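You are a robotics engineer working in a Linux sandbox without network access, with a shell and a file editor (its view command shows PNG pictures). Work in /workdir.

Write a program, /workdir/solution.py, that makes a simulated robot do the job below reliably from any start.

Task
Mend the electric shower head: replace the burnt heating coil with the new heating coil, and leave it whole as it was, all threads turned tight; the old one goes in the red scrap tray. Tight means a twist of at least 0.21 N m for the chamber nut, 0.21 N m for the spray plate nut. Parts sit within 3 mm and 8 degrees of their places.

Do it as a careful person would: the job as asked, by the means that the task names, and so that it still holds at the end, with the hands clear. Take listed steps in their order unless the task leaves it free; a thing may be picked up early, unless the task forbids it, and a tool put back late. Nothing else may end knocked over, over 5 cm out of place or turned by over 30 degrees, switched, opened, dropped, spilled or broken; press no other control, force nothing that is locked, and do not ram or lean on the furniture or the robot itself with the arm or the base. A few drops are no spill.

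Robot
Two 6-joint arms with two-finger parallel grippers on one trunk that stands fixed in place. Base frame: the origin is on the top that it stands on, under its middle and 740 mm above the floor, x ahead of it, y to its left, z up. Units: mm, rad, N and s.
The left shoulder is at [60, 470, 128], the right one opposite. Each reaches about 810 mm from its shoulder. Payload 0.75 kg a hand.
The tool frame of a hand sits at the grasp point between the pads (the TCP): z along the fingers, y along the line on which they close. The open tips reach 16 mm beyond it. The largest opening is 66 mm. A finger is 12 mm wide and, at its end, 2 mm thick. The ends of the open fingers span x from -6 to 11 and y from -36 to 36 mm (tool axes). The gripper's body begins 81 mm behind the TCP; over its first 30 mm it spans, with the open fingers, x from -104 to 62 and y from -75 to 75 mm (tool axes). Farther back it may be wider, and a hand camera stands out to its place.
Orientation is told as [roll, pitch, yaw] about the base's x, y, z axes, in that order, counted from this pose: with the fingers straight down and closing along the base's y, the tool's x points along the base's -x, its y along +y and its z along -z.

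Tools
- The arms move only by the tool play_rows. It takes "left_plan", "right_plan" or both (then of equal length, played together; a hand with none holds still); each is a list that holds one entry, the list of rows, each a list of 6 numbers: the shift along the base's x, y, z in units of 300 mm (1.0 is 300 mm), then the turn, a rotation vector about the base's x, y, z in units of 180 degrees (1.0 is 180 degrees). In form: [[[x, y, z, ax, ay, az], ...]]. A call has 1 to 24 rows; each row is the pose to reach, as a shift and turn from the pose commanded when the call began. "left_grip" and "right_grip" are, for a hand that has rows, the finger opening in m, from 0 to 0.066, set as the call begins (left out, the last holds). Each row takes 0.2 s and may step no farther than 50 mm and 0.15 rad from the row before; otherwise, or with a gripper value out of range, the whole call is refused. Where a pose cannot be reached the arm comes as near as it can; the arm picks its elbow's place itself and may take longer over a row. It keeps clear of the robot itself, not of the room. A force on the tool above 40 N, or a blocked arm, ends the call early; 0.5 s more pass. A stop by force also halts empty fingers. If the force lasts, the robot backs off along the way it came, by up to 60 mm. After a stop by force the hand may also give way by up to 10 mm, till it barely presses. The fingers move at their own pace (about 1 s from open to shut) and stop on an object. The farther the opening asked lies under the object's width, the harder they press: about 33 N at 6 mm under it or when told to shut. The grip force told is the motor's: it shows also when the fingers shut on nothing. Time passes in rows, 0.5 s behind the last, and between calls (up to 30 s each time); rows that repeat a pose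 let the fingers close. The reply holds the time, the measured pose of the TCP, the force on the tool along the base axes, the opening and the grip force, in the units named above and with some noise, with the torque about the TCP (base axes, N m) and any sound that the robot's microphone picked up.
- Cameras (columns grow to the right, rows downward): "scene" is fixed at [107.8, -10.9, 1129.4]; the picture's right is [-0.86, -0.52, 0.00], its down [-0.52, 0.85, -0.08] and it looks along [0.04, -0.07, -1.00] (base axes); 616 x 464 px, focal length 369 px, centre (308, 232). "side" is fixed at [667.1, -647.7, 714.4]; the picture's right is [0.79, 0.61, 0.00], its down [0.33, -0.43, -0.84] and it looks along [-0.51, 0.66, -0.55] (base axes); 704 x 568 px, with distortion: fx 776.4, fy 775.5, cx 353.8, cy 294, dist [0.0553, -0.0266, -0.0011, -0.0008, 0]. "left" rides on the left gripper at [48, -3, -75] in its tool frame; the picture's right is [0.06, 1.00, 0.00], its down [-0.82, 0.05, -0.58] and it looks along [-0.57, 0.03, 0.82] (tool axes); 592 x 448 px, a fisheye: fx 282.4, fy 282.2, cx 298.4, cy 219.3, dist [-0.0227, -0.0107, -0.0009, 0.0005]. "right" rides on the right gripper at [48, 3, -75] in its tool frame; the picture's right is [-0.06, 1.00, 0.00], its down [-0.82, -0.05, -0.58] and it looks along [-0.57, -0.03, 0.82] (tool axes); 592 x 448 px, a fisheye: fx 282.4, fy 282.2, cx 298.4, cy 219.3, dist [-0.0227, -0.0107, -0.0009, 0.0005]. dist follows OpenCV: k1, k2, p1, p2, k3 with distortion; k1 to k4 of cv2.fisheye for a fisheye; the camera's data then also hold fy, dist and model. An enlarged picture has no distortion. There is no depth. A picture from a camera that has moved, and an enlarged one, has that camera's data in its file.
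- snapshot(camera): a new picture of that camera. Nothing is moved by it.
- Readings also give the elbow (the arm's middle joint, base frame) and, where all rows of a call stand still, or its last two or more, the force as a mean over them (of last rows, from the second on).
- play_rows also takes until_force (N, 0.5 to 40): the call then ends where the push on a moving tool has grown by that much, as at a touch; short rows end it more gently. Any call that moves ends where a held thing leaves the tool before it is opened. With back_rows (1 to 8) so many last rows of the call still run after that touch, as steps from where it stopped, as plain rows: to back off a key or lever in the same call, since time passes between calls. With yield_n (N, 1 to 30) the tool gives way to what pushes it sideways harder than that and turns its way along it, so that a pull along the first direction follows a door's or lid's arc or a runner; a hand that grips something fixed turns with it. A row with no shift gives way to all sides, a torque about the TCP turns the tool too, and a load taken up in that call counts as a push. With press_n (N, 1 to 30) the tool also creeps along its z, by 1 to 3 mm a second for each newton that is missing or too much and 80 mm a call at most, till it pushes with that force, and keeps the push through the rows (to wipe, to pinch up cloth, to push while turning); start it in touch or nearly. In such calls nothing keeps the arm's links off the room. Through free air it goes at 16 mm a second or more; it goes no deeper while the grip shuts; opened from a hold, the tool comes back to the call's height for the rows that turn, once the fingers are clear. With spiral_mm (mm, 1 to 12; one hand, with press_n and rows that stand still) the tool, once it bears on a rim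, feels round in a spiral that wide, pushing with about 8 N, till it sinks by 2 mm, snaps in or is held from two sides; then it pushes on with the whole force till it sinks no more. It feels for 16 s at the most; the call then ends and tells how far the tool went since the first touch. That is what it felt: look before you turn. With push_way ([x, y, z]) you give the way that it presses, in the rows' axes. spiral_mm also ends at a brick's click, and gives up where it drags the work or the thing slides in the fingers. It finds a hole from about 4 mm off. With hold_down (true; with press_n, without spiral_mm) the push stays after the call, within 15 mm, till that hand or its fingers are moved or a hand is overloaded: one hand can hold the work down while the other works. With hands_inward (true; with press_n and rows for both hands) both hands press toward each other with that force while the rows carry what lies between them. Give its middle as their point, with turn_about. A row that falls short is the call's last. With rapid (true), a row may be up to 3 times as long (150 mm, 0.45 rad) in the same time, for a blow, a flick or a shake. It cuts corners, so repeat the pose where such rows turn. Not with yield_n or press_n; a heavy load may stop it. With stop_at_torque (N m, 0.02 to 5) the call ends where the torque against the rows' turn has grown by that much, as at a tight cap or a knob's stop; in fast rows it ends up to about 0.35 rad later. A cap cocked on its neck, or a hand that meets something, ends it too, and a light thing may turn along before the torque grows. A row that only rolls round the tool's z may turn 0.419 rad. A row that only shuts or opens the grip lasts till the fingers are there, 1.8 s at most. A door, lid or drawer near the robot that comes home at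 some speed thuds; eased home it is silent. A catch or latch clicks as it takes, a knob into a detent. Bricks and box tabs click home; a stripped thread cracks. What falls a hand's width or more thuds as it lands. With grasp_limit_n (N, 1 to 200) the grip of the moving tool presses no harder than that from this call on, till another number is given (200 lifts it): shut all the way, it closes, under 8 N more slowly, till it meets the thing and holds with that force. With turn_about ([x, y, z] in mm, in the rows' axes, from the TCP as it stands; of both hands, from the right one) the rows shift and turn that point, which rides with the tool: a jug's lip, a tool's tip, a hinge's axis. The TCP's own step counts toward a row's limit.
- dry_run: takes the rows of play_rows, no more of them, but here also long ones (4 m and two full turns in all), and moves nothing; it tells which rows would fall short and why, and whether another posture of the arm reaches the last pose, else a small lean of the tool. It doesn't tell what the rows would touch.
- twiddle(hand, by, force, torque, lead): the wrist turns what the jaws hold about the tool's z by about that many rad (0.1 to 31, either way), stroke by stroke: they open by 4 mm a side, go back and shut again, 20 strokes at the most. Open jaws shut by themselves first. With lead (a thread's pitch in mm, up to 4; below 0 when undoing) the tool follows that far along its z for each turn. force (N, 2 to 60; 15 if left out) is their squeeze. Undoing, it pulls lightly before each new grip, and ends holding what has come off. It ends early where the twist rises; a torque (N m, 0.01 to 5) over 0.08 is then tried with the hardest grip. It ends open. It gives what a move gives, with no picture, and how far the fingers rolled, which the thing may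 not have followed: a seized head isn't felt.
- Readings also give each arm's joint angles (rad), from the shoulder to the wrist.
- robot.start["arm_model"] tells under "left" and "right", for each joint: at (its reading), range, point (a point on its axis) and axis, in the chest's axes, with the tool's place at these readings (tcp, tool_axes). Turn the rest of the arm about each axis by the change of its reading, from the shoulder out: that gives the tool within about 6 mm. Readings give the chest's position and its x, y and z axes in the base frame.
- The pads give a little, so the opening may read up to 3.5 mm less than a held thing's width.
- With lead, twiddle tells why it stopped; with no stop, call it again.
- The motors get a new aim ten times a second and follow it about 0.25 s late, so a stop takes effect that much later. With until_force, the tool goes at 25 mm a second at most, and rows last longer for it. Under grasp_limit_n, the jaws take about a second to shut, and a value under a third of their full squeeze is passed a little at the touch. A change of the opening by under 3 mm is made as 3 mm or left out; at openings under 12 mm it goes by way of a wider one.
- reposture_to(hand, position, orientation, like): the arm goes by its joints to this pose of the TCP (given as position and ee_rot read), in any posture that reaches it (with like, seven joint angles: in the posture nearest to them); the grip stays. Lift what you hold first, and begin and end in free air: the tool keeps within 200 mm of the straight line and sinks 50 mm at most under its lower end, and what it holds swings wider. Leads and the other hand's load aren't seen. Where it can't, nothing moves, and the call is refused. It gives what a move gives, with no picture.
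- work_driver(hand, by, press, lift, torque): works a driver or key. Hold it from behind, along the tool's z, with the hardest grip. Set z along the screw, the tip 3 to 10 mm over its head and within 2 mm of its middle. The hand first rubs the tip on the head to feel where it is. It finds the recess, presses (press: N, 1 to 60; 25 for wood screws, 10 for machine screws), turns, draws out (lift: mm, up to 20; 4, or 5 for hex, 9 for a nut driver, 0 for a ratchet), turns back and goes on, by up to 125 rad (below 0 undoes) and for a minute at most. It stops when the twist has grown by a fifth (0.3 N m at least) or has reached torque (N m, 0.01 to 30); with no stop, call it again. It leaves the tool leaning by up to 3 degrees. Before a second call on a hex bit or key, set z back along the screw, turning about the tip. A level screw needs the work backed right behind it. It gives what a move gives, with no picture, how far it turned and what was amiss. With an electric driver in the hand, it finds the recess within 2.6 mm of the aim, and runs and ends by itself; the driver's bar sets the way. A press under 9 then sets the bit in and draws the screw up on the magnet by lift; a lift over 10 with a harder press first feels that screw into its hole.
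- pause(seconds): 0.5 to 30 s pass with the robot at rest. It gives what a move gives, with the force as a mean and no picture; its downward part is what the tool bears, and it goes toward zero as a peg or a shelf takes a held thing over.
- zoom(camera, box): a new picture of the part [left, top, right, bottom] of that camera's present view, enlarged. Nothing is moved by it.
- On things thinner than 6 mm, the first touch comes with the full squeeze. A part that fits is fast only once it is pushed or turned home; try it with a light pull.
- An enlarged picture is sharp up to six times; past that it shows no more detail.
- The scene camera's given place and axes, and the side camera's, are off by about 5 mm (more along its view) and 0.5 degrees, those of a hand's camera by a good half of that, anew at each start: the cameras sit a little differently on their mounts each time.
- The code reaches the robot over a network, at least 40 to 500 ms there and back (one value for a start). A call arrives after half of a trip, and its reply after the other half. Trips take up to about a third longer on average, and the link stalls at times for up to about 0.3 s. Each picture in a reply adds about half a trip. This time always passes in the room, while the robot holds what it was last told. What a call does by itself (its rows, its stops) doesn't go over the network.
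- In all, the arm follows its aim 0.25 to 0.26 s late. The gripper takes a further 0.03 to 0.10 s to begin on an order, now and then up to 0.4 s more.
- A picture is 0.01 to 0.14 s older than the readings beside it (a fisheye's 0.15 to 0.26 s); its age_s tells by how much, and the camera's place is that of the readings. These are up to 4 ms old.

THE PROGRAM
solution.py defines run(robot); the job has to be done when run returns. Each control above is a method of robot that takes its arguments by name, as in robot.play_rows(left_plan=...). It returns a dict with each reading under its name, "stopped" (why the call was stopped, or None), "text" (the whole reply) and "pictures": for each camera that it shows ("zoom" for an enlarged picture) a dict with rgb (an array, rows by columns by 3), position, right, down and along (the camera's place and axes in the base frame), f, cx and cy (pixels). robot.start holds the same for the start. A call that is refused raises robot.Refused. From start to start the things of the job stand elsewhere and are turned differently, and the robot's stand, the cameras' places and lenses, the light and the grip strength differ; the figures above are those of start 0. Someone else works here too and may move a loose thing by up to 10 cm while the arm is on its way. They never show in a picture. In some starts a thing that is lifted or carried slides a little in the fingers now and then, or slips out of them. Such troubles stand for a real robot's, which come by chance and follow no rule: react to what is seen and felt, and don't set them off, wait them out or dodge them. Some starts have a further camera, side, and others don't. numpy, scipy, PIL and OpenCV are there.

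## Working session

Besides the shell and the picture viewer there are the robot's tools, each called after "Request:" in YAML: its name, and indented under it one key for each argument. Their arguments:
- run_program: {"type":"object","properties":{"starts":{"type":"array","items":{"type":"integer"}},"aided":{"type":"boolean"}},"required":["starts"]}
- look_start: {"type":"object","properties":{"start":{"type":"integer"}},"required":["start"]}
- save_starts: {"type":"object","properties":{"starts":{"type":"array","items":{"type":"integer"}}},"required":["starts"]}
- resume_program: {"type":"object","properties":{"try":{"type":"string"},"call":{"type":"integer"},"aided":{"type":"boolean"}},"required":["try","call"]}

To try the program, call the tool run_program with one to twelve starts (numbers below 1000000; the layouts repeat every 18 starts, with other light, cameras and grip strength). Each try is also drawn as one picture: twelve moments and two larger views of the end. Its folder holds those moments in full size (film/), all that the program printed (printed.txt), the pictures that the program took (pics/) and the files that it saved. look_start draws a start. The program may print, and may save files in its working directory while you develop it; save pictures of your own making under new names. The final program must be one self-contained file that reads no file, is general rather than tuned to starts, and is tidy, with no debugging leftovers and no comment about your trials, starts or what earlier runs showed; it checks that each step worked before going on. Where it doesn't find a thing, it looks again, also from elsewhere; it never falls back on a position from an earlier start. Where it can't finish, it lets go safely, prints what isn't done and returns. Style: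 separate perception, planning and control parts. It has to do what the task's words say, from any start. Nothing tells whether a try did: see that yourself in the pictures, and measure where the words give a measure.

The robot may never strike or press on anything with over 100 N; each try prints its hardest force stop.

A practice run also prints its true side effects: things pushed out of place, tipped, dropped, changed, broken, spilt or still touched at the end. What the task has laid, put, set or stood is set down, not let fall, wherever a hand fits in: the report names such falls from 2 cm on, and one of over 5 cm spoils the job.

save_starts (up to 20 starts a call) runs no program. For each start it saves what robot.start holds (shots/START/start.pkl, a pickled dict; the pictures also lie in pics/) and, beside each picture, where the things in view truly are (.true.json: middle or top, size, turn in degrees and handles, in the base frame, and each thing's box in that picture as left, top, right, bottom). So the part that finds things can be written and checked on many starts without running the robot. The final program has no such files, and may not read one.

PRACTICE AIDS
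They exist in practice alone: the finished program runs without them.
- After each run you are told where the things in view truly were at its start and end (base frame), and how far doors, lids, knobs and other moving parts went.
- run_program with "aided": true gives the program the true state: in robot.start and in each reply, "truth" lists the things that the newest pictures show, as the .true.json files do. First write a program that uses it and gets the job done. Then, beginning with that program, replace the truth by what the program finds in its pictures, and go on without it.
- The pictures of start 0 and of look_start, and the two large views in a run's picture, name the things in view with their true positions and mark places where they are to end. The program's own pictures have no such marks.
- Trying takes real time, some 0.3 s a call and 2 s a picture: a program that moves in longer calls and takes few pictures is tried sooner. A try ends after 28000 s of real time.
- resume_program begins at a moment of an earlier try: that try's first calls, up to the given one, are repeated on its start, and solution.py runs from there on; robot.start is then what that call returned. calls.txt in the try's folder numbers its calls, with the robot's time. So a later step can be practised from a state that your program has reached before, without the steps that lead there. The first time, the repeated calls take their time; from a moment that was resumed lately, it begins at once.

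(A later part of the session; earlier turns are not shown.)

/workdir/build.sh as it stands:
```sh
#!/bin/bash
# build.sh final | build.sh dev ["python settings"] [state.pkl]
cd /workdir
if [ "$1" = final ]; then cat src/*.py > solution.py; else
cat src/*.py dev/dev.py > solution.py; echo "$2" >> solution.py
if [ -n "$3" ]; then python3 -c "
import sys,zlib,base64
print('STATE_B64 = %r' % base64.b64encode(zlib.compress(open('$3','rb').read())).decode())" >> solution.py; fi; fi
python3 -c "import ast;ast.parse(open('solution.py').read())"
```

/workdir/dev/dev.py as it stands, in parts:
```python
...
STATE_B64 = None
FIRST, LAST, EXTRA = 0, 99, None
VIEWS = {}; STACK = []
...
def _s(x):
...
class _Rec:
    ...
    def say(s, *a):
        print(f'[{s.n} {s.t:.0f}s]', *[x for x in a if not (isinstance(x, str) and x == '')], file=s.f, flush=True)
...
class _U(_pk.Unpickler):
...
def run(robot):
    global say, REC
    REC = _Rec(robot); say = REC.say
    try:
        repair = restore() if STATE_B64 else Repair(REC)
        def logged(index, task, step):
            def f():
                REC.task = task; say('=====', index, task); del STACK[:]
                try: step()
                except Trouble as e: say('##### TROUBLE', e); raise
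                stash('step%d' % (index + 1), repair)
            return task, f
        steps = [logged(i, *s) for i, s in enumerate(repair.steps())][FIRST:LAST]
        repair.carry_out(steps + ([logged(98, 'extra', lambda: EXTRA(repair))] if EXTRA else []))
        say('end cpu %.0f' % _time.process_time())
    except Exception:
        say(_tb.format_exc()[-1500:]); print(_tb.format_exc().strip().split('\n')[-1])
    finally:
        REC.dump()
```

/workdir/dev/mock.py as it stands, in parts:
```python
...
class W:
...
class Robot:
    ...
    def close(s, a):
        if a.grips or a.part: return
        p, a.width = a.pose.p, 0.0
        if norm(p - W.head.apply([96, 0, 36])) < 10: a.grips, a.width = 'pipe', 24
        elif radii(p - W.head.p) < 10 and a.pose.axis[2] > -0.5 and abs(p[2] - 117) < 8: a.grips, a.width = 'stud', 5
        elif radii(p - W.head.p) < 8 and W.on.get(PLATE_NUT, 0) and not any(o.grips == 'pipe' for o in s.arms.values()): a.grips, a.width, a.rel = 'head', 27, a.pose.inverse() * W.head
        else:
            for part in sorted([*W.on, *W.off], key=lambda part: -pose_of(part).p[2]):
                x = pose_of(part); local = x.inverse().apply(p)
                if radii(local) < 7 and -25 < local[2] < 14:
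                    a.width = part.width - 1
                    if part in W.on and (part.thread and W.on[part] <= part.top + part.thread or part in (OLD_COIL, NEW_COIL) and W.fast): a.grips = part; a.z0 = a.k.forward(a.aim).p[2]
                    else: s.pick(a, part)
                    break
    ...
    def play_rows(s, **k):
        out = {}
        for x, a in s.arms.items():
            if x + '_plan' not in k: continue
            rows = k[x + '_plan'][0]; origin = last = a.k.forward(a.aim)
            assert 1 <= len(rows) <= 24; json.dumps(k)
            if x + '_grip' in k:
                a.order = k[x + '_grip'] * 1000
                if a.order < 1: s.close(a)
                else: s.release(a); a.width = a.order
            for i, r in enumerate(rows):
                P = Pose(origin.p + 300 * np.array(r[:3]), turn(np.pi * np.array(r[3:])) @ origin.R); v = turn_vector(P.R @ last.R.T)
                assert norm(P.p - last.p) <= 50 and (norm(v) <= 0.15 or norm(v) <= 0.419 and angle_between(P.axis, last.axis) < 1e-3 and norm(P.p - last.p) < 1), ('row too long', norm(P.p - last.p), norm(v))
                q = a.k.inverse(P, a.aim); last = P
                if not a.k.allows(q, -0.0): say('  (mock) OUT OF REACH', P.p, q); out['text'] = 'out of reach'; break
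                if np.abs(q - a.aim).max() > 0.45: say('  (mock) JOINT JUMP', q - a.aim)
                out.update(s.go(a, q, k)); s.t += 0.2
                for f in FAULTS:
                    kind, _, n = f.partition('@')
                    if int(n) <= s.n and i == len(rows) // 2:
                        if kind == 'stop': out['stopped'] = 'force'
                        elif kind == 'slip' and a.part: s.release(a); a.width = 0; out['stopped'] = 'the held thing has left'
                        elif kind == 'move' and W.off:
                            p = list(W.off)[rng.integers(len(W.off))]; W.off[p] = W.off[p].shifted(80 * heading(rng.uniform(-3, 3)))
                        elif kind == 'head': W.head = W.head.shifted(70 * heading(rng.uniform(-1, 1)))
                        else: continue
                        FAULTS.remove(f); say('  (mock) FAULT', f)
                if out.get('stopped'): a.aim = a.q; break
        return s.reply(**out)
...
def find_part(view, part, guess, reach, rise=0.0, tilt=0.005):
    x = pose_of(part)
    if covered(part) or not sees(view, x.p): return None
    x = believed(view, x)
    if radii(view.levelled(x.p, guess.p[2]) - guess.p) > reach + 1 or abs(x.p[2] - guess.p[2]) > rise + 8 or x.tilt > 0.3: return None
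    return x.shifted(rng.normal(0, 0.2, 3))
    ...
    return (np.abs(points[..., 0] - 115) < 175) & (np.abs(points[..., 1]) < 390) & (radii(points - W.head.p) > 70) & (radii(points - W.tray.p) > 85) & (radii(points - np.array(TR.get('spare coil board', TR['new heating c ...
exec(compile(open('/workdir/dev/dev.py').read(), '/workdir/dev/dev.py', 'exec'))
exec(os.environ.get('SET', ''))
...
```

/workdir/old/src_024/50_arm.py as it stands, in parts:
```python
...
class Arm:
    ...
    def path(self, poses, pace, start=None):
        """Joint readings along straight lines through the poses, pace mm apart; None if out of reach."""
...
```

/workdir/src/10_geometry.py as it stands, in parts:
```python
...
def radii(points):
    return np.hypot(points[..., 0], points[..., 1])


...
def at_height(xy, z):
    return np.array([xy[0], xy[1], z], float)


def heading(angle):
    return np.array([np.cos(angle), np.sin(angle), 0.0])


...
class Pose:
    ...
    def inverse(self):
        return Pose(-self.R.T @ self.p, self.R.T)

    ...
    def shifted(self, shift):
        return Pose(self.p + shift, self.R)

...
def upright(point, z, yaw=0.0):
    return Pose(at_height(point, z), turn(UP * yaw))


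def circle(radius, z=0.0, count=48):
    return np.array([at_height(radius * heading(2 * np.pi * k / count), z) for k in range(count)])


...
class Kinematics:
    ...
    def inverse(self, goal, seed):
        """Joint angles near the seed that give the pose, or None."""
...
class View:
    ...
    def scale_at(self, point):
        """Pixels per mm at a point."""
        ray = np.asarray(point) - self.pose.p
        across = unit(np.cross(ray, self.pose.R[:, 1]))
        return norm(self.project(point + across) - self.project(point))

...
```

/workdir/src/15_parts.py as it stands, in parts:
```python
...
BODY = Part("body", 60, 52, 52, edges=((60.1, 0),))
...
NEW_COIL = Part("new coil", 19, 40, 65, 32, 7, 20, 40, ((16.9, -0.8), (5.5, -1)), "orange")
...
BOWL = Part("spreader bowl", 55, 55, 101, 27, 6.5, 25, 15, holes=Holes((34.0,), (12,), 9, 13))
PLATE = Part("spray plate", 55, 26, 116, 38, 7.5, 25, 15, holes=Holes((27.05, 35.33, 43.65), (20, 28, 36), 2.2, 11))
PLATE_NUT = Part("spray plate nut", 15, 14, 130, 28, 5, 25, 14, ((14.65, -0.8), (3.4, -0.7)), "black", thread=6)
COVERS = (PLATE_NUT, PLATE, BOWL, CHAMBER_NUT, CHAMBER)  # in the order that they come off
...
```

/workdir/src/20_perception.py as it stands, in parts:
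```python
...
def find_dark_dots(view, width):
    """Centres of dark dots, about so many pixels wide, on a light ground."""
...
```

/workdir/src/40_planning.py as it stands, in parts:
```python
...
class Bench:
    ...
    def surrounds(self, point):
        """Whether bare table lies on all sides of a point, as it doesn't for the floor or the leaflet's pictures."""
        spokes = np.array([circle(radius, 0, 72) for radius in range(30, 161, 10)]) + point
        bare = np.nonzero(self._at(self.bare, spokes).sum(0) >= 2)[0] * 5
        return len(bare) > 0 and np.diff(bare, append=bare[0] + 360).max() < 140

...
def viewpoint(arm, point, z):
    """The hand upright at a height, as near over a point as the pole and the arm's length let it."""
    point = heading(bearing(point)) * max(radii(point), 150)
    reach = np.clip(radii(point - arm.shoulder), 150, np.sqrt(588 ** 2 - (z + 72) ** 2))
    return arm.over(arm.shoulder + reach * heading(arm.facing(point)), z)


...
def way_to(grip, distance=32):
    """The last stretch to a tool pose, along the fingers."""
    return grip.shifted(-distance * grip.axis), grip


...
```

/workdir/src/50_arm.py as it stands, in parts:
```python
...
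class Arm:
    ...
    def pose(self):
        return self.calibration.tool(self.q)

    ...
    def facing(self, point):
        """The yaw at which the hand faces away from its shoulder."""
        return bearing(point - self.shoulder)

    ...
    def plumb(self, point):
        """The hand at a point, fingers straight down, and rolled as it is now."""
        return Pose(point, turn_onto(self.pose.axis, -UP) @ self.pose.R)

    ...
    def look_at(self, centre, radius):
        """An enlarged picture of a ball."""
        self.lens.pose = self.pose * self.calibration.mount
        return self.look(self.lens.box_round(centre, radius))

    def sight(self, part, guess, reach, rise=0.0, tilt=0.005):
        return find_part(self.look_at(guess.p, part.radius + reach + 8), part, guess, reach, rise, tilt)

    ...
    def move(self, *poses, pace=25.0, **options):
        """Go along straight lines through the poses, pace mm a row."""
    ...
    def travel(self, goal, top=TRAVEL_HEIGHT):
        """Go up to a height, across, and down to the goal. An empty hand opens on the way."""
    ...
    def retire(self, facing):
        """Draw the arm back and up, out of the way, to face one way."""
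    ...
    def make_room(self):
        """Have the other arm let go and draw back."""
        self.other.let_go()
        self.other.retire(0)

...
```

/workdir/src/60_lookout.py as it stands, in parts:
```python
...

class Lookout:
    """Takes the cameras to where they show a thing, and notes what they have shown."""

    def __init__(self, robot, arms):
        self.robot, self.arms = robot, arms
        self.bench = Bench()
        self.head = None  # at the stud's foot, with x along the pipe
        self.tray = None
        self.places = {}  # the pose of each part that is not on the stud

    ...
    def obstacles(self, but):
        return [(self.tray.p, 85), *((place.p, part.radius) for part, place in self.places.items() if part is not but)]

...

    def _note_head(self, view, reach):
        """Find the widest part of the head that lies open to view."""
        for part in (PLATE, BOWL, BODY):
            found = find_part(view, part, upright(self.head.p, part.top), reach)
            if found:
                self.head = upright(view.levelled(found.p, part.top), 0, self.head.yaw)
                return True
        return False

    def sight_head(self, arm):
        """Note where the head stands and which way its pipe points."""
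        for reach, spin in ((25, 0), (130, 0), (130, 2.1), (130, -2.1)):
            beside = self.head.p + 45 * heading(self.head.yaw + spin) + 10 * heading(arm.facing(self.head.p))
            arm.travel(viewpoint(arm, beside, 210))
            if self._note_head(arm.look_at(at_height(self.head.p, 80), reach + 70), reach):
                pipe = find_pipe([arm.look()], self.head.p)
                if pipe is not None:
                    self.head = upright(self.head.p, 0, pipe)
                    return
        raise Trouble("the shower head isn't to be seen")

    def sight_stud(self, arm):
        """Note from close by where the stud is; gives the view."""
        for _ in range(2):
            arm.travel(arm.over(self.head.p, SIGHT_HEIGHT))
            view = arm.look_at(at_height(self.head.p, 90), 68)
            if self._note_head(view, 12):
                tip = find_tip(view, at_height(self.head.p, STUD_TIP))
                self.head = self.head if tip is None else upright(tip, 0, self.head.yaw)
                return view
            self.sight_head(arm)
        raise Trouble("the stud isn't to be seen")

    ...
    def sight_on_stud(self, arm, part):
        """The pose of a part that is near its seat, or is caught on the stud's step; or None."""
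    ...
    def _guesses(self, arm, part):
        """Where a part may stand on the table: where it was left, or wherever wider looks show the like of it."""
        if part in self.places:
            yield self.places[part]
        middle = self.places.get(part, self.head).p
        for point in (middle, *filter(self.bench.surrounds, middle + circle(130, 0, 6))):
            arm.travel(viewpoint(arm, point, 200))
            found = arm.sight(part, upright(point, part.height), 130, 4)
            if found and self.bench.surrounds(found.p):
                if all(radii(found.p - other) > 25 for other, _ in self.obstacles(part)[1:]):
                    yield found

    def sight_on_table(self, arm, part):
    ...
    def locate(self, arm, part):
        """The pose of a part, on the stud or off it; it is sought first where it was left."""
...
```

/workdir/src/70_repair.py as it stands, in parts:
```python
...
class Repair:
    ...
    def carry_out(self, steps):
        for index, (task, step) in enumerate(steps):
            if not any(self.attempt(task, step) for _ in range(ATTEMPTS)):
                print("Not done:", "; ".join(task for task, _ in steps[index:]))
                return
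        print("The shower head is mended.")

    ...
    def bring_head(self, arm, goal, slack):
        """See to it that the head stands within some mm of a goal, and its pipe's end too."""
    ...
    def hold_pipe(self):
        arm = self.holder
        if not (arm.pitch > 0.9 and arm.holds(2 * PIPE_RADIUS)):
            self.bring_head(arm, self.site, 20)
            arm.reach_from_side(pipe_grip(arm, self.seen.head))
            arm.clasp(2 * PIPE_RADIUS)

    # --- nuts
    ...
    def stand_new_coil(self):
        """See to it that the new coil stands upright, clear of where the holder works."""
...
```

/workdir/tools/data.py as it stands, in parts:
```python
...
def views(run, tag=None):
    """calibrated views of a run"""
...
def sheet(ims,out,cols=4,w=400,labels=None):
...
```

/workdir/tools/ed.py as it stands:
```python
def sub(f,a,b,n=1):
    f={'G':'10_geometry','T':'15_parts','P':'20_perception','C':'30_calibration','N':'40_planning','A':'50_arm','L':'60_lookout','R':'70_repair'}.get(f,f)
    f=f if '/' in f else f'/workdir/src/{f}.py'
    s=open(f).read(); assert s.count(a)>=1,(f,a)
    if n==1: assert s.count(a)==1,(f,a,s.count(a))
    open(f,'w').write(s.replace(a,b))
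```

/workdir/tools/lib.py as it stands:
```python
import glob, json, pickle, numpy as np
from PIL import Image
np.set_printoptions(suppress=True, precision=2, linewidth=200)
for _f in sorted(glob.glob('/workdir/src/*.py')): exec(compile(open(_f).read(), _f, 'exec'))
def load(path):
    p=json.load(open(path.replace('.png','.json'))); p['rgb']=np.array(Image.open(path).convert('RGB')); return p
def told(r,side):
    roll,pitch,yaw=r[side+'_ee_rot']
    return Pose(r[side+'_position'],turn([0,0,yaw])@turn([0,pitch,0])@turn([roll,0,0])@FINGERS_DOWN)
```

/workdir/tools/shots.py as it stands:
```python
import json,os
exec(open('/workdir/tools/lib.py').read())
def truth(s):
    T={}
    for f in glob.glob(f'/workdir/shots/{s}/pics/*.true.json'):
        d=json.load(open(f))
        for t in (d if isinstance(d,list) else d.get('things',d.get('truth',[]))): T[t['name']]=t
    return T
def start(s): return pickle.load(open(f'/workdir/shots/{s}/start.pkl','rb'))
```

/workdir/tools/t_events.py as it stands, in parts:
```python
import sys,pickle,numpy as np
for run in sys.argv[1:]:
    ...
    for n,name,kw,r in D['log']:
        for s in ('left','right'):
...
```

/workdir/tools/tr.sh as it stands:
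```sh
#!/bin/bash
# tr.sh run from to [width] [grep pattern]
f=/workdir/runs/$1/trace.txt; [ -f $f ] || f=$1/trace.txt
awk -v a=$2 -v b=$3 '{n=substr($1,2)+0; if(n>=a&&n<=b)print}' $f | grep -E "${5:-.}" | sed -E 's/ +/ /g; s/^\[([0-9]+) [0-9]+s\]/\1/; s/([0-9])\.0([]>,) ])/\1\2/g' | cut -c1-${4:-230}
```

```bash
cd /workdir; python3 - <<'E'
import sys; sys.path.insert(0,'tools')
from ed import sub
sub('N','(radii(self.points) > 170)','(radii(self.points) > 180)')
sub('R','arm.move(way_to(put, 60)[0], pace=10)','arm.move(way_to(put, 60)[0], arm.plumb(at_height(put.p, 130)), pace=10)')
E
cat > tools/mk.sh <<'E'
#!/bin/bash
# mk.sh "start faults" ... : run mocks two at a time
cd /workdir
printf '%s\n' "$@" | OMP_NUM_THREADS=1 xargs -P 2 -I{} sh -c 'python3 dev/mock.py {} > "/tmp/mock_{}.txt" 2>&1'
for a in "$@"; do echo "--- $a"; tail -7 "/tmp/mock_$a.txt" | cut -c1-230 | sed "s/'tips-table': (3, [0-9]*), //"; done
E
chmod +x tools/mk.sh; tools/mk.sh 2 5 17 20 35 "1 slip@120" "3 slip@150" "4 slip@200" "6 slip@250" "7 slip@270" "8 slip@325" "9 slip@335" "10 slip@370" "11 slip@410" "12 slip@460" "13 slip@480" "14 slip@520"
```

```text
--- 2
The shower head is mended.
2 calls 656 t 1318 home miss 1 on 6 off ['burnt coil'] tight [0.35, 0.35]
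    {'hand-pole': (13, 14), 'hand-hand': (7, 467), 'hand-head': (8, 390)}
--- 5
The shower head is mended.
5 calls 581 t 1176 home miss 0 on 6 off ['burnt coil'] tight [0.35, 0.35]
    {'hand-hand': (7, 393), 'hand-head': (8, 317)}
--- 17
The shower head is mended.
17 calls 653 t 1317 home miss 0 on 6 off ['burnt coil'] tight [0.35, 0.35]
    {'hand-hand': (9, 485), 'hand-head': (7, 389)}
--- 20
The shower head is mended.
20 calls 657 t 1317 home miss 1 on 6 off ['burnt coil'] tight [0.35, 0.35]
    {'hand-pole': (14, 16), 'hand-hand': (7, 468), 'hand-head': (8, 391), 'load-parked': (14, 235)}
--- 35
The shower head is mended.
35 calls 650 t 1307 home miss 1 on 6 off ['burnt coil'] tight [0.35, 0.35]
    {'hand-hand': (9, 482), 'hand-head': (7, 386)}
--- 1 slip@120
While trying to take off the chamber nut: the chamber nut has slipped out
The shower head is mended.
1 calls 621 t 1297 home miss 1 on 6 off ['burnt coil'] tight [0.35, 0.35]
    {'hand-hand': (7, 432), 'hand-head': (8, 356)}
--- 3 slip@150
The shower head is mended.
3 calls 576 t 1168 home miss 0 on 6 off ['burnt coil'] tight [0.35, 0.35]
    {'hand-pole': (13, 26), 'tips-table': (1, 192), 'hand-hand': (7, 387), 'hand-head': (8, 310), 'load-parked': (14, 153)}
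--- 4 slip@200
While trying to put the burnt coil in the scrap tray: the right hand has missed its grip
The shower head is mended.
4 calls 607 t 1230 home miss 1 on 6 off ['burnt coil'] tight [0.35, 0.35]
    {'hand-pole': (13, 78), 'hand-hand': (7, 418), 'hand-head': (8, 342)}
--- 6 slip@250
While trying to fit the new coil: the right hand was stopped: the held thing has left
While trying to fit the new coil: the new coil isn't to be seen
While trying to fit the new coil: the new coil isn't to be seen
While trying to fit the new coil: the new coil isn't to be seen
Not done: fit the new coil; put the chamber back; put the chamber nut back; tighten the chamber nut; put the spreader bowl back; put the spray plate back; put the spray plate nut back; tighten the spray plate nut; put the head bac
6 calls 502 t 935 home miss 26 on 0 off ['spray plate nut', 'spray plate', 'spreader bowl', 'chamber nut', 'chamber', 'burnt coil', 'new coil'] tight []
    {'hand-pole': (5, 360), 'hand-hand': (10, 193)}
--- 7 slip@270
While trying to put the chamber back: the right hand was stopped: the held thing has left
While trying to put the chamber back: the chamber isn't to be seen
While trying to put the chamber back: the chamber isn't to be seen
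While trying to put the chamber back: the chamber isn't to be seen
Not done: put the chamber back; put the chamber nut back; tighten the chamber nut; put the spreader bowl back; put the spray plate back; put the spray plate nut back; tighten the spray plate nut; put the head back in its place
7 calls 597 t 1128 home miss 91 on 1 off ['spray plate nut', 'spray plate', 'spreader bowl', 'chamber nut', 'burnt coil', 'chamber'] tight []
    {'hand-hand': (10, 180), 'hand-head': (7, 309)}
--- 8 slip@325
While trying to put the spreader bowl back: the left hand has missed its grip
The shower head is mended.
8 calls 626 t 1275 home miss 0 on 6 off ['burnt coil'] tight [0.35, 0.35]
    {'hand-pole': (12, 78), 'hand-hand': (9, 407), 'hand-head': (8, 331)}
--- 9 slip@335
While trying to put the spreader bowl back: the left hand has missed its grip
The shower head is mended.
9 calls 605 t 1230 home miss 0 on 6 off ['burnt coil'] tight [0.35, 0.35]
    {'hand-hand': (9, 406), 'hand-head': (8, 310), 'hand-parked': (8, 225)}
--- 10 slip@370
While trying to put the spray plate back: the left hand has missed its grip
The shower head is mended.
10 calls 604 t 1234 home miss 1 on 6 off ['burnt coil'] tight [0.35, 0.35]
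    {'hand-hand': (8, 387), 'hand-head': (8, 311)}
--- 11 slip@410
The shower head is mended.
11 calls 595 t 1201 home miss 1 on 6 off ['burnt coil'] tight [0.35, 0.35]
    {'hand-hand': (6, 406), 'hand-head': (8, 330)}
--- 12 slip@460
The shower head is mended.
12 calls 574 t 1157 home miss 0 on 6 off ['burnt coil'] tight [0.35, 0.35]
    {'hand-hand': (9, 406), 'hand-head': (8, 310)}
--- 13 slip@480
The shower head is mended.
13 calls 572 t 1149 home miss 0 on 6 off ['burnt coil'] tight [0.35, 0.35]
    {'hand-hand': (9, 383), 'hand-head': (13, 309)}
--- 14 slip@520
The shower head is mended.
14 calls 595 t 1208 home miss 0 on 6 off ['burnt coil'] tight [0.35, 0.35]
    {'hand-pole': (13, 25), 'hand-hand': (7, 405), 'hand-head': (8, 329)}
```

```bash
cd /workdir; for s in 6 7; do grep -A22 -B2 "FAULT" /tmp/mock/$s/trace.txt | cut -c1-150 | grep -v "spray plate <\|bowl <\|let_go\|unload"; echo; done
```

```text
[315 655s] find_part(view new coil <160.6 9.8 182.1 y45 t0.0> 7 4 0.01) = <160.6 9.7 182.6 y45 t0.0>
[316 657s]   (mock) on the table new coil falls 131 tilt 0
[316 657s]   (mock) FAULT slip@250
[317 658s]   <play_rows> the held thing has left thread_on
[317 658s] !thread_on the right hand was stopped: the held thing has left
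[317 658s] ##### TROUBLE the right hand was stopped: the held thing has left
[320 662s] restate_aim(R) R@<160.5 9.3 190.0 y-102 t0.6> w66
[322 670s] ===== 9 fit the new coil
[326 679s] find_part(view body <160.6 9.8 52.0 y0 t0.0> 12) = <160.4 9.7 52.5 y-102 t0.0>
[326 679s] find_tip(view [160.4 9.8 128.0]) = [160.6 9.8 128.0]
[326 679s] find_part(view new coil <160.6 9.8 67.0 y0 t0.0> 6 4)
[326 679s] find_part(view new coil <160.6 9.8 123.0 y0 t0.0> 6 4)
[328 681s] find_part(view new coil <160.6 9.8 67.0 y0 t0.0> 6 4)
[328 681s] find_part(view new coil <160.6 9.8 123.0 y0 t0.0> 6 4)
[330 684s] find_part(view new coil <160.6 9.8 67.0 y0 t0.0> 6 4)
[330 684s] find_part(view new coil <160.6 9.8 123.0 y0 t0.0> 6 4)

[337 705s] find_part(view chamber <194.7 -10.2 191.9 y-38 t0.1> 7 4 0.01) = <194.6 -10.2 192.0 y-38 t0.0>
[338 708s]   (mock) on the table chamber falls 88 tilt 0
[338 708s]   (mock) FAULT slip@270
[339 710s]   <play_rows> the held thing has left thread_on
[339 710s] !thread_on the right hand was stopped: the held thing has left
[339 710s] ##### TROUBLE the right hand was stopped: the held thing has left
[342 714s] restate_aim(R) R@<194.6 -11.3 190.8 y-106 t0.3> w66
[348 733s] ===== 10 put the chamber back
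[351 739s] find_part(view body <194.7 -10.3 52.0 y0 t0.0> 25) = <194.8 -10.2 51.8 y106 t0.0>
[352 739s] find_pipe((view) [194.8 -10.2 0.0]) = 1.84
[356 753s] reach(L <168.8 82.3 36.0 y106 t120.0> across=1.5 height=2 tries=3) miss [-0.1 -0.0 -0.0]
[356 753s] reach_from_side(L <168.8 82.3 36.0 y106 t120.0>) q[-1.3 0.2 2.6 0.0 -0.6 -0.0]
[358 755s] clasp(L 26.0) L@<168.7 82.2 36.0 y106 t120.0> w24 
[361 762s] find_part(view body <194.8 -10.2 52.0 y0 t0.0> 12) = <194.8 -10.4 52.0 y106 t0.0>
```

```bash
cd /workdir; python3 - <<'E'
import sys; sys.path.insert(0,'tools')
from ed import sub
sub('R','''        arm = self.holder
        if radii(self.seen.places.get(NEW_COIL, self.seen.head).p - self.seen.head.p) > BODY.radius:
            arm = self.stand_new_coil()
        arm.make_room()
        arm.heard = ""
''','''        arm = self.holder
        arm.make_room()
        if NEW_COIL in self.seen.places or not self.seen.sight_on_stud(arm, NEW_COIL):
            arm = self.stand_new_coil()
        arm.heard = ""
''')
sub('/workdir/dev/mock.py',"if int(n) <= s.n and i","if int(n) <= REC.n and i")
E
tools/mk.sh "1 head@20" "3 head@100" "4 head@200" "6 head@275" "7 head@320" "8 head@400" "9 move@85" "10 move@345" "11 move@400 move@480" "12 stop@30 stop@120 stop@180 stop@260" "13 stop@275 stop@310 stop@345" "14 stop@400 stop@450 stop@500 stop@590" "15 slip@278" "16 slip@335" "17 slip@100 slip@150" "0 slip@121 slip@480" | cut -c1-200
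```

```text
--- 1 head@20
The shower head is mended.
1 calls 597 t 1201 home miss 70 on 6 off ['burnt coil'] tight [0.35, 0.35]
    {'hand-hand': (9, 429), 'hand-head': (8, 333)}
--- 3 head@100
While trying to take off the spray plate nut: the spray plate nut can't be turned
The shower head is mended.
3 calls 623 t 1273 home miss 1 on 6 off ['burnt coil'] tight [0.35, 0.35]
    {'hand-pole': (13, 26), 'hand-hand': (6, 433), 'hand-head': (8, 357), 'load-parked': (14, 201)}
--- 4 head@200
While trying to take off the chamber nut: the chamber nut can't be turned
While trying to take off the chamber nut: the right hand has missed its grip
While trying to take off the chamber nut: the right hand has missed its grip
While trying to take off the chamber nut: the right hand has missed its grip
Not done: take off the chamber nut; take off the chamber; put the burnt coil in the scrap tray; fit the new coil; put the chamber back; put the chamber nut back; tighten the chamber nut; put the sprea
4 calls 254 t 550 home miss 144 on 3 off ['new coil', 'spray plate nut', 'spray plate', 'spreader bowl'] tight []
    {'hand-pole': (13, 78), 'hand-hand': (10, 190), 'tips-head': (14, 207)}
--- 6 head@275
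While trying to put the burnt coil in the scrap tray: the burnt coil is still fast
While trying to put the burnt coil in the scrap tray: the shower head isn't to be seen
While trying to put the burnt coil in the scrap tray: the right hand has missed its grip
While trying to put the burnt coil in the scrap tray: the right hand has missed its grip
Not done: put the burnt coil in the scrap tray; fit the new coil; put the chamber back; put the chamber nut back; tighten the chamber nut; put the spreader bowl back; put the spray plate back; put the
6 calls 323 t 671 home miss 53 on 0 off ['new coil', 'spray plate nut', 'spray plate', 'spreader bowl', 'chamber nut', 'chamber', 'burnt coil'] tight []
    {'hand-hand': (10, 193)}
--- 7 head@320
While trying to put the spreader bowl back: the right hand can't reach [242.  41. 204.]
While trying to put the spreader bowl back: the left hand has missed its grip
While trying to put the spreader bowl back: the left hand has missed its grip
While trying to put the spreader bowl back: the left hand has missed its grip
Not done: put the spreader bowl back; put the spray plate back; put the spray plate nut back; tighten the spray plate nut; put the head back in its place
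7 calls 496 t 1006 home miss 39 on 3 off ['spray plate nut', 'spray plate', 'burnt coil', 'spreader bowl'] tight [0.35]
    {'hand-hand': (3, 394), 'hand-head': (7, 309), 'tips-head': (-10, 450)}
--- 8 head@400
While trying to tighten the chamber nut: the left hand has missed its grip
While trying to tighten the chamber nut: the shower head isn't to be seen
While trying to tighten the chamber nut: the right hand has missed its grip
While trying to tighten the chamber nut: the right hand has missed its grip
Not done: tighten the chamber nut; put the spreader bowl back; put the spray plate back; put the spray plate nut back; tighten the spray plate nut; put the head back in its place
8 calls 454 t 931 home miss 151 on 3 off ['spray plate nut', 'spray plate', 'spreader bowl', 'burnt coil'] tight []
    {'hand-pole': (12, 78), 'hand-hand': (10, 401), 'hand-head': (8, 331), 'tips-head': (7, 410)}
--- 9 move@85
The shower head is mended.
9 calls 614 t 1242 home miss 0 on 6 off ['burnt coil'] tight [0.35, 0.35]
    {'hand-hand': (9, 445), 'hand-head': (8, 349), 'hand-parked': (-12, 225), 'tips-parked': (12, 88)}
--- 10 move@345
The shower head is mended.
10 calls 587 t 1185 home miss 0 on 6 off ['burnt coil'] tight [0.35, 0.35]
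    {'hand-hand': (8, 399), 'hand-head': (8, 311), 'tips-parked': (-18, 368), 'load-parked': (-17, 371)}
--- 11 move@400 move@480
The shower head is mended.
11 calls 619 t 1238 home miss 1 on 6 off ['burnt coil'] tight [0.35, 0.35]
    {'hand-hand': (6, 406), 'hand-head': (8, 330)}
--- 12 stop@30 stop@120 stop@180 stop@260
While trying to bring the head to where both hands reach it: the left hand was stopped: force
While trying to take off the spray plate nut: the open fingers catch on something
While trying to take off the spray plate: the left hand was stopped: force
While trying to take off the chamber nut: the left hand was stopped: force
The shower head is mended.
12 calls 665 t 1415 home miss 0 on 6 off ['burnt coil'] tight [0.35, 0.35]
    {'hand-hand': (9, 497), 'hand-head': (8, 401)}
--- 13 stop@275 stop@310 stop@345
The shower head is mended.
13 calls 576 t 1155 home miss 0 on 6 off ['burnt coil'] tight [0.35, 0.35]
    {'hand-hand': (9, 408), 'hand-head': (7, 310)}
--- 14 stop@400 stop@450 stop@500 stop@590
While trying to tighten the chamber nut: the open fingers catch on something
The shower head is mended.
14 calls 666 t 1326 home miss 0 on 6 off ['burnt coil'] tight [0.35, 0.35]
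    {'hand-pole': (13, 25), 'hand-hand': (6, 437), 'hand-head': (8, 329)}
--- 15 slip@278
While trying to fit the new coil: the right hand has missed its grip
The shower head is mended.
15 calls 598 t 1200 home miss 0 on 6 off ['burnt coil'] tight [0.35, 0.35]
    {'hand-hand': (7, 410), 'hand-head': (8, 334)}
--- 16 slip@335
While trying to put the chamber back: the left hand was stopped: the held thing has left
The shower head is mended.
16 calls 606 t 1237 home miss 0 on 6 off ['burnt coil'] tight [0.35, 0.35]
    {'hand-hand': (7, 418), 'hand-head': (8, 310), 'load-parked': (14, 154)}
--- 17 slip@100 slip@150
While trying to stand the new coil ready: the left hand has missed its grip
While trying to stand the new coil ready: the left hand has missed its grip
The shower head is mended.
17 calls 708 t 1445 home miss 0 on 6 off ['burnt coil'] tight [0.35, 0.35]
    {'hand-hand': (9, 540), 'hand-head': (12, 444)}
--- 0 slip@121 slip@480
While trying to take off the spray plate: the right hand has missed its grip
While trying to put the spray plate back: the right hand was stopped: the held thing has left
The shower head is mended.
0 calls 627 t 1265 home miss 0 on 6 off ['burnt coil'] tight [0.35, 0.35]
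    {'hand-hand': (9, 429), 'hand-head': (7, 333)}
```

```bash
cd /workdir; python3 tools/t_events.py 028_start16 028_start22 028_start18 028_start15 | grep -v "nut" | cut -c1-200; tools/tr.sh 028_start16 600 680 170 | grep -v "bowl <\|wind_back\|stroke" | head -30; cat runs/028_start16/printed.txt | tail -5
```

```text
028_start16
    604-605 spray plate [228.0, 224.0, 13.0]->[201.0, 166.0, 13.0] tilt 0
028_start22
028_start18
028_start15
600 find_part(view spray plate <158.3 17.5 116 y0 t0> 12) {plate 228 224 0-26 y-173 t0}
600 find_tip(view [158.3 16.8 128]) = [158.3 17.3 128] {body 170 21 0-128 y-103 t0}
600 ===== 14 put the spray plate back
602 find_part(view spray plate <158.3 17.3 116 y0 t0> 12) {plate 228 224 0-26 y-173 t0}
602 find_tip(view [158.3 16.8 128]) = [158.3 17.4 128] {body 170 21 0-128 y-103 t0}
606 find_part(view spray plate <220.3 218.1 27.1 y0 t0> 18 4 0.005) {plate 201 166 0-26 y-173 t0}
609 find_part(view spray plate <220.3 218.1 26 y0 t0> 130 4 0.005) {plate 201 166 0-26 y-173 t0}
611 find_part(view spray plate <370.3 218.1 26 y0 t0> 130 4 0.005) {plate 201 166 0-26 y-173 t0}
613 find_part(view spray plate <220.3 368.1 26 y0 t0> 130 4 0.005) {plate 201 166 0-26 y-173 t0}
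615 find_part(view spray plate <70.3 218.1 26 y0 t0> 130 4 0.005) {plate 201 166 0-26 y-173 t0}
617 find_part(view spray plate <220.3 68.1 26 y0 t0> 130 4 0.005) = <191.7 160.7 26.9 y6 t0.3> {plate 201 166 0-26 y-173 t0}
620 find_part(view spray plate <191.7 160.7 26.9 y0 t0> 18 4 0.005) = <192.5 161 26.8 y6 t0.1> {plate 201 166 0-26 y-173 t0}
621 can_reach(L <192.5 161 66.3 y113 t0> <192.5 161 34.3 y113 t0>) = True
624 reach(L <192.5 161 66.3 y113 t0> <192.5 161 34.3 y113 t0>) miss [0.2 0.1 -0.5]
626 clasp(L 38 25) L@<192.6 161.2 33.6 y113 t0.1> w37 {body 170 21 0-128 y-103 t0}
627 >thread_on(L)
630 find_part(view spray plate <158.4 17.5 166.3 y-5 t0.1> 7 4 0.01) = <158.9 17.7 166 y-5 t0.1> {plate 170 22 140-166 y176 t0}
634 peck from [158.4 17.1 130.7] to [158.1 17.8 120] goal [158.3 17.4 121] {plate 169 22 108-135 y176 t0} {body 170 21 0-128 y-103 t0}
636 let_go(L) L@<157.9 16.5 123.3 y102 t0.1> w66
636 thread_on L@<157.9 16.5 123.3 y102 t0.1> w66
639 find_part(view spray plate <158.3 17.4 116 y0 t0> 12) = <158.1 17 116.4 y-5 t0.1> {plate 169 22 90-116 y176 t0}
639 find_tip(view [158.1 16.8 128]) = [158.6 17.2 128] {body 170 21 0-128 y-103 t0}
639 find_part(view spray plate <158.6 17.2 118 y0 t0> 6 4) = <158.1 17 116.4 y-5 t0.1> {plate 169 22 90-116 y176 t0}
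639 ===== 15 put the spray plate nut back
642 find_part(view spray plate <158.6 17.2 116 y0 t0> 12) = <158 16.9 116.2 y-5 t0.1> {plate 169 22 90-116 y176 t0}
642 find_tip(view [158 16.9 128]) = [158.4 17.5 128] {body 170 21 0-128 y-103 t0}
646 find_part(view spray plate nut <117 262.6 16.5 y0 t0> 18 4 0.005) = <117.1 262.6 16.8 y0 t0.1> {nut 124 265 0-14 y-83 t0}
647 can_reach(L <117.1 262.6 53.8 y105 t0> <117.1 262.6 21.8 y105 t0>) = True
650 reach(L <117.1 262.6 53.8 y105 t0> <117.1 262.6 21.8 y105 t0>) miss [0.3 0.1 0.1]
652 clasp(L 28 25) L@<117.6 262.7 22 y105 t0.6> w28 {body 170 21 0-128 y-103 t0}
The shower head is mended.
```

```bash
cd /workdir; cat tools/t_wide.py | head -40; cat > /tmp/t.py <<'E'
exec(open('/workdir/tools/data.py').read())
V=[v for v in views('028_start16') if 606<=v.n<=617]
for v in V:
    c=np.array([194,161,15.]); print(v.n,v.size,v.scale_at(c),len(find_dark_dots(v,2.2*v.scale_at(c))))
sheet([v.rgb for v in V],'v/a.png',3,560,[str(v.n) for v in V])
E
python3 /tmp/t.py
```

```text
exec(open('/workdir/tools/shots.py').read()); exec(open('/workdir/tools/data.py').read().split('\n',1)[1])
import time
M=np.array([150.,0,0]); ims=[]
for s in range(36):
    T=truth(s); b=T['shower head body']; a=np.radians(b['yaw']+90); c=at_height(np.array(b['centre'])-23*heading(a),0)
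    v=View(load(f'shots/{s}/pics/000_scene.png')); t0=time.time()
    H=find_heads(v,M,380); tr=find_tray(v,M,420); C=find_places(v,NEW_COIL,M,420); n=np.array(T['new heating coil']['centre'])
    p=find_pipe([v],H[0]) if H else None
    print(s,[int(norm(h-c)) for h in H],'tray',tr and int(radii(tr.p-T['red scrap tray']['centre'])),'coil',[int(radii(x-n)) for x in C],'pipe',p and round(np.degrees(wrap(p-a))),'%.1f'%(time.time()-t0))
    G=square(420,4)+M; im=v.sample(v.rgb,G); f=bare_table(v,G,4); im[f]=im[f]*0.6+np.array([0,100,0]); ims.append(im)
sheet(ims,'v/a.png',9,211,[str(s) for s in range(36)])
for r in RUNS:
  for v in views(r,'overview'):
    G=square(420,4)+M; im=v.sample(v.rgb,G); f=bare_table(v,G,4); im[f]=im[f]*0.6+np.array([0,100,0]); ims.append(im)
    T=v.truth; b=T['shower head body']; a=np.radians(b['yaw']+90); c=at_height(np.array(b['centre'])-23*heading(a),0)
    H=find_heads(v,M,380); tr=find_tray(v,M,420); C=find_places(v,NEW_COIL,M,420); n=T.get('new heating coil',{'centre':[0,0,0]})['centre']
    print(r,v.side,[int(norm(h-c)) for h in H],'tray',tr and int(radii(tr.p-T['red scrap tray']['centre'])),'coil',[int(radii(x-n)) for x in C])
sheet(ims,'v/a.png',9,211,[str(s) for s in range(len(ims))])
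606 [592 592] 2.034017955628785 106
609 [592 592] 0.5511761284138004 358
611 [592 592] 1.1844288333433304 321
613 [592 592] 0.5862181678404121 646
615 [592 592] 0.5389785888545926 459
617 [592 592] 0.7464388335743655 469
```

View /workdir/v/a.png

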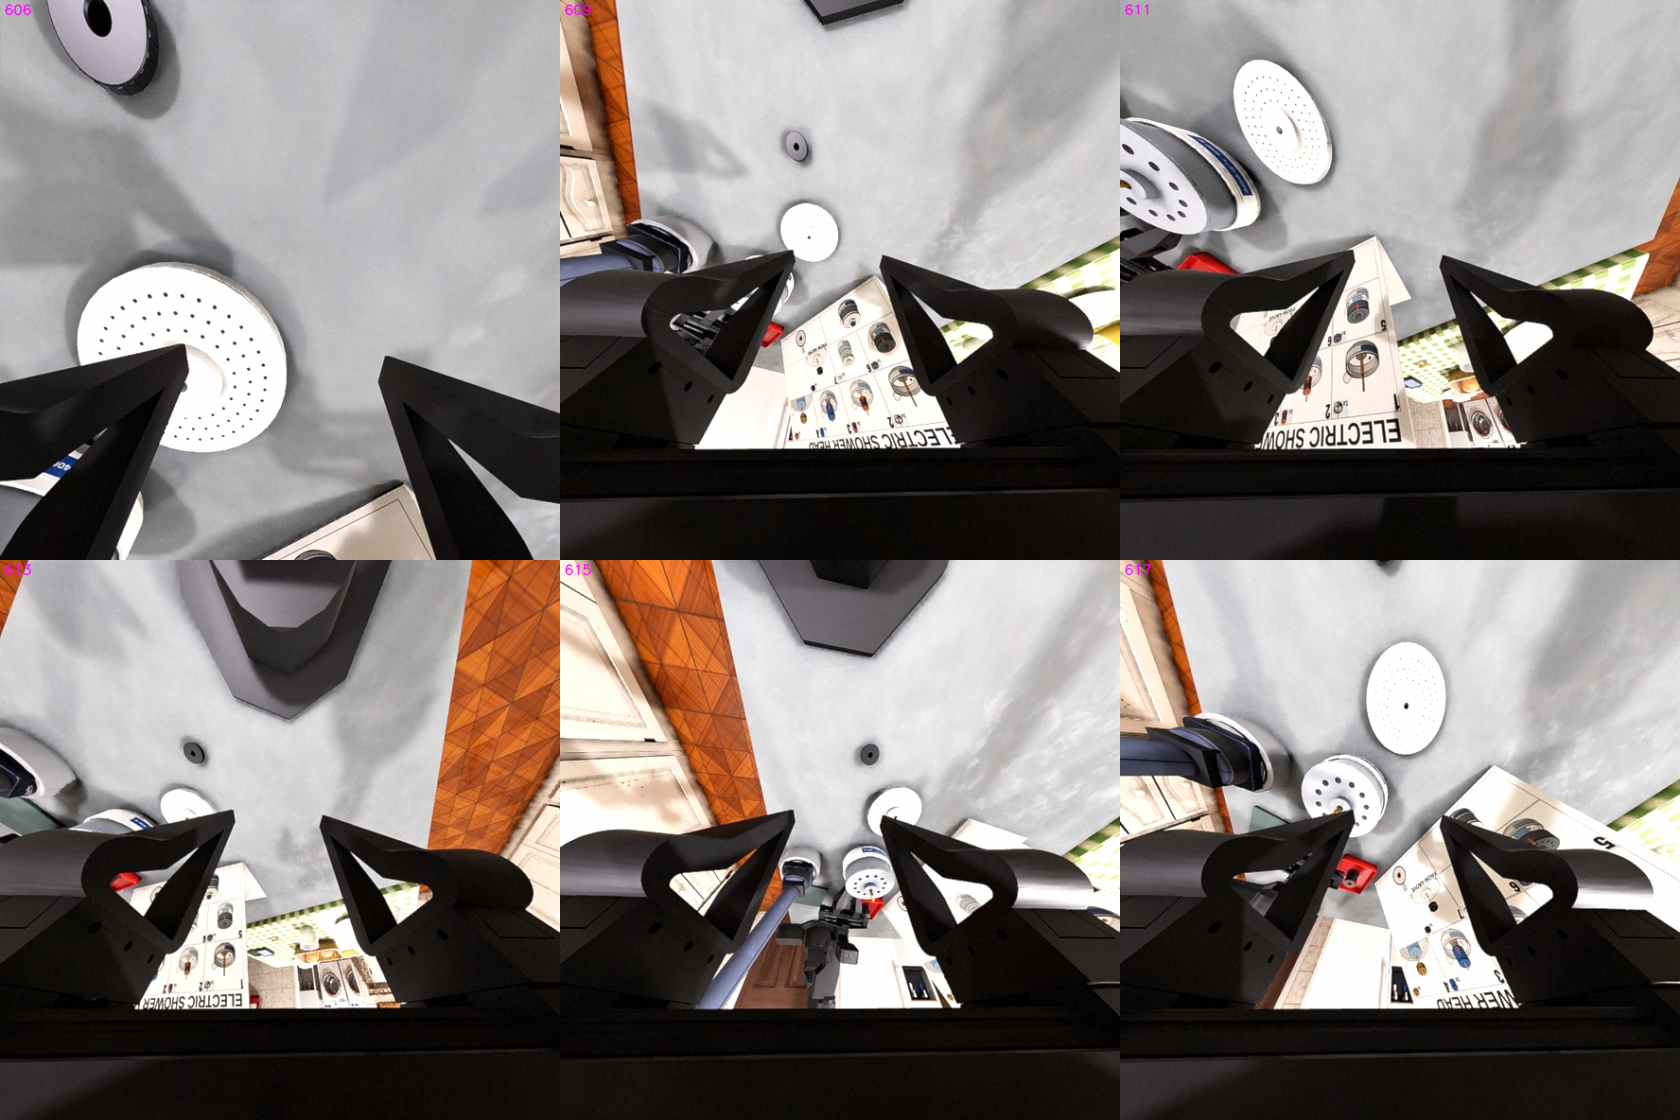

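```bash
cd /workdir; python3 - <<'E'
import sys; sys.path.insert(0,'tools')
from ed import sub
sub('L','''class Lookout:
''','''TILES, TILE_REACH = np.vstack([np.zeros(3), circle(90, 0, 6)]), 55.0  # enlarged views that cover a wider ground


class Lookout:
''')
sub('L','''    def _note_head(self, view, reach):
        """Find the widest part of the head that lies open to view."""
        for part in (PLATE, BOWL, BODY):
            found = find_part(view, part, upright(self.head.p, part.top), reach)
''','''    def _note_head(self, view, point, reach):
        """Find the widest part of the head that lies open to view, so far round a point."""
        for part in (PLATE, BOWL, BODY):
            found = find_part(view, part, upright(point, part.top), reach)
''')
sub('L','''        for reach, spin in ((25, 0), (130, 0), (130, 2.1), (130, -2.1)):
            beside = self.head.p + 45 * heading(self.head.yaw + spin) + 10 * heading(arm.facing(self.head.p))
            arm.travel(viewpoint(arm, beside, 210))
            if self._note_head(arm.look_at(at_height(self.head.p, 80), reach + 70), reach):
''','''        for spin in (0, 0, 2.1, -2.1):
            beside = self.head.p + 45 * heading(self.head.yaw + spin) + 10 * heading(arm.facing(self.head.p))
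            arm.travel(viewpoint(arm, beside, 210))
            grounds = [(self.head.p, 25), *((tile, TILE_REACH) for tile in self.head.p + TILES)]
            if any(self._note_head(arm.look_at(at_height(point, 80), reach + 70), point, reach)
                   for point, reach in grounds):
''')
sub('L','if self._note_head(view, 12):','if self._note_head(view, self.head.p, 12):')
sub('L','''        for point in (middle, *filter(self.bench.surrounds, middle + circle(130, 0, 6))):
            arm.travel(viewpoint(arm, point, 200))
            found = arm.sight(part, upright(point, part.height), 130, 4)
            if found and self.bench.surrounds(found.p):
                if all(radii(found.p - other) > 25 for other, _ in self.obstacles(part)[1:]):
                    yield found
''','''        for point in (middle, *filter(self.bench.surrounds, middle + circle(140, 0, 5))):
            arm.travel(viewpoint(arm, point + 40 * heading(arm.facing(point)), 200))
            sightings = [arm.sight(part, upright(tile, part.height), TILE_REACH, 4) for tile in point + TILES]
            for found in filter(None, sightings):
                apart = all(radii(found.p - other) > 25 for other, _ in self.obstacles(part)[1:])
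                if apart and self.bench.surrounds(found.p):
                    yield found
''')
sub('/workdir/dev/dev.py',"FIRST, LAST, EXTRA = 0, 99, None","FIRST, LAST, EXTRA, PRE = 0, 99, None, None")
sub('/workdir/dev/dev.py',"repair.carry_out(steps +","repair.carry_out(([logged(97, 'pre', lambda: PRE(repair))] if PRE else []) + steps +")
sub('/workdir/dev/mock.py',"        elif radii(p - W.head.p) < 8 and W.on.get(PLATE_NUT, 0)","        elif radii(p - W.head.p) < 8 and PLATE_NUT not in W.on and abs(p[2] - max([104.5, *W.on.values()]) - 17.5) < 3 and not any(o.grips == 'pipe' for o in s.arms.values()): a.grips, a.width, a.rel = 'head', 5, a.pose.inverse() * W.head\n        elif radii(p - W.head.p) < 8 and W.on.get(PLATE_NUT, 0)")
E
tools/mk.sh "4 head@200" "6 head@275" "7 head@320" "8 head@400" "10 move@345" "11 move@400 move@480" | cut -c1-200; ls runs/028_start16 | grep state;  tools/tr.sh 028_start16 0 900 100 '====='
```

```text
--- 4 head@200
While trying to take off the chamber nut: the chamber nut can't be turned
The shower head is mended.
4 calls 654 t 1356 home miss 0 on 6 off ['burnt coil'] tight [0.35, 0.35]
    {'hand-pole': (13, 78), 'hand-hand': (7, 464), 'hand-head': (8, 389), 'tips-head': (14, 207)}
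--- 6 head@275
While trying to put the burnt coil in the scrap tray: the burnt coil is still fast
While trying to put the burnt coil in the scrap tray: the burnt coil isn't to be seen
While trying to put the burnt coil in the scrap tray: the burnt coil isn't to be seen
While trying to put the burnt coil in the scrap tray: the burnt coil isn't to be seen
Not done: put the burnt coil in the scrap tray; fit the new coil; put the chamber back; put the chamber nut back; tighten the chamber nut; put the spreader bowl back; put the spray plate back; put the
6 calls 409 t 881 home miss 26 on 0 off ['new coil', 'spray plate nut', 'spray plate', 'spreader bowl', 'chamber nut', 'chamber', 'burnt coil'] tight []
    {'hand-hand': (10, 193), 'head-parked': (-79, 304)}
--- 7 head@320
While trying to put the spreader bowl back: the right hand can't reach [242.  41. 204.]
The shower head is mended.
7 calls 630 t 1259 home miss 0 on 6 off ['burnt coil'] tight [0.35, 0.35]
    {'hand-hand': (3, 396), 'hand-head': (7, 309), 'tips-head': (-10, 452)}
--- 8 head@400
While trying to tighten the chamber nut: the left hand has missed its grip
The shower head is mended.
8 calls 650 t 1301 home miss 0 on 6 off ['burnt coil'] tight [0.35, 0.35]
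    {'hand-pole': (12, 78), 'hand-hand': (8, 465), 'hand-head': (8, 331), 'tips-head': (7, 410)}
--- 10 move@345
The shower head is mended.
10 calls 593 t 1185 home miss 1 on 6 off ['burnt coil'] tight [0.35, 0.35]
    {'hand-hand': (8, 405), 'hand-head': (8, 311), 'tips-parked': (-18, 374), 'load-parked': (-17, 377)}
--- 11 move@400 move@480
The shower head is mended.
11 calls 631 t 1238 home miss 1 on 6 off ['burnt coil'] tight [0.35, 0.35]
    {'hand-hand': (6, 406), 'hand-head': (8, 330)}
state_0029_step1.pkl
state_0071_step2.pkl
state_0084_step3.pkl
state_0151_step4.pkl
state_0169_step5.pkl
state_0190_step6.pkl
state_0241_step7.pkl
state_0261_step8.pkl
state_0323_step9.pkl
state_0371_step10.pkl
state_0415_step11.pkl
state_0444_step12.pkl
state_0556_step13.pkl
state_0600_step14.pkl
state_0639_step15.pkl
state_0663_step16.pkl
state_0734_step17.pkl
state_0766_step18.pkl
0 ===== 0 find the shower head and the scrap tray
29 ===== 1 bring the head to where both hands reach it
71 ===== 2 stand the new coil ready
84 ===== 3 take off the spray plate nut
151 ===== 4 take off the spray plate
169 ===== 5 take off the spreader bowl
190 ===== 6 take off the chamber nut
241 ===== 7 take off the chamber
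261 ===== 8 put the burnt coil in the scrap tray
323 ===== 9 fit the new coil
371 ===== 10 put the chamber back
415 ===== 11 put the chamber nut back
444 ===== 12 tighten the chamber nut
556 ===== 13 put the spreader bowl back
600 ===== 14 put the spray plate back
639 ===== 15 put the spray plate nut back
663 ===== 16 tighten the spray plate nut
734 ===== 17 put the head back in its place
```

```bash
cd /workdir; cat > /tmp/extra.py <<'E'
FIRST, LAST = 10, 13
def PRE(rep):
    seen = rep.seen
    rep.holder.retire(0)
    for part, way in zip(COVERS, (0.5, 2.0, -2.5, -0.8, 1.2)):
        true = seen.places[part]
        seen.places[part] = true.shifted(98 * heading(way))
        found = seen.locate(rep.worker, part)
        say('LOCATED', part.name, _s(found), 'was', _s(true))
    rep.bring_head(rep.holder, upright(rep.site.p + [55, -50, 0], 0, rep.site.yaw + 0.5), 10)
    rep.holder.retire(0)
    seen.head = rep.site.shifted([-15, 10, 0])
E
./build.sh dev "$(cat /tmp/extra.py)" runs/028_start16/state_0371_step10.pkl
```

```text
(no output)
```

Request:
resume_program:
  try: "028_start16"
  call: 371
  aided: true

```text
start 16: the program ran to its end; ended at 1578 s after 433 calls; force stops 0; side effects: none; picture: runs/030_start16/film.png
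truly, at the start (base frame, mm): shower head body middle [161.0, 33.0, 64.0], turned -44.0 degrees; spreader bowl middle [145.0, 16.0, 74.0], turned -44.0 degrees; spray plate middle [145.0, 16.0, 103.0], turned -44.0 degrees; new heating coil middle [26.0, -224.0, 29.0], turned -92.0 degrees; spray plate nut middle [145.0, 16.0, 123.0], turned -44.0 degrees; scrap tray top [228.0, -221.0, 4.0], turned -95.0 degrees; red scrap tray middle [228.0, -221.0, 13.0], turned -95.0 degrees; shower head leaflet middle [434.0, -51.0, 133.0], turned -100.0 degrees; lantern post board middle [365.0, 490.0, -184.0], turned -90.0 degrees
truly, at the end (base frame, mm): shower head body middle [169.0, -9.0, 64.0], turned 169.0 degrees; heating chamber middle [174.0, 13.0, 47.0], turned 171.0 degrees; spreader bowl middle [207.0, 345.0, 28.0], turned -155.0 degrees; spray plate middle [228.0, 224.0, 13.0], turned -173.0 degrees; new heating coil middle [173.0, 13.0, 45.0], turned -104.0 degrees; chamber nut middle [-24.0, 268.0, 6.0], turned -114.0 degrees; spray plate nut middle [124.0, 265.0, 7.0], turned -83.0 degrees; burnt heating coil middle [226.0, -221.0, 24.0], turned 160.0 degrees; scrap tray top [228.0, -221.0, 4.0], turned -95.0 degrees; red scrap tray middle [228.0, -221.0, 13.0], turned -95.0 degrees
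While trying to put the chamber nut back: the left hand has missed its grip
While trying to put the chamber nut back: the chamber nut isn't to be seen
While trying to put the chamber nut back: the chamber nut isn't to be seen
While trying to put the chamber nut back: the chamber nut isn't to be seen
Not done: put the chamber nut back; tighten the chamber nut
```

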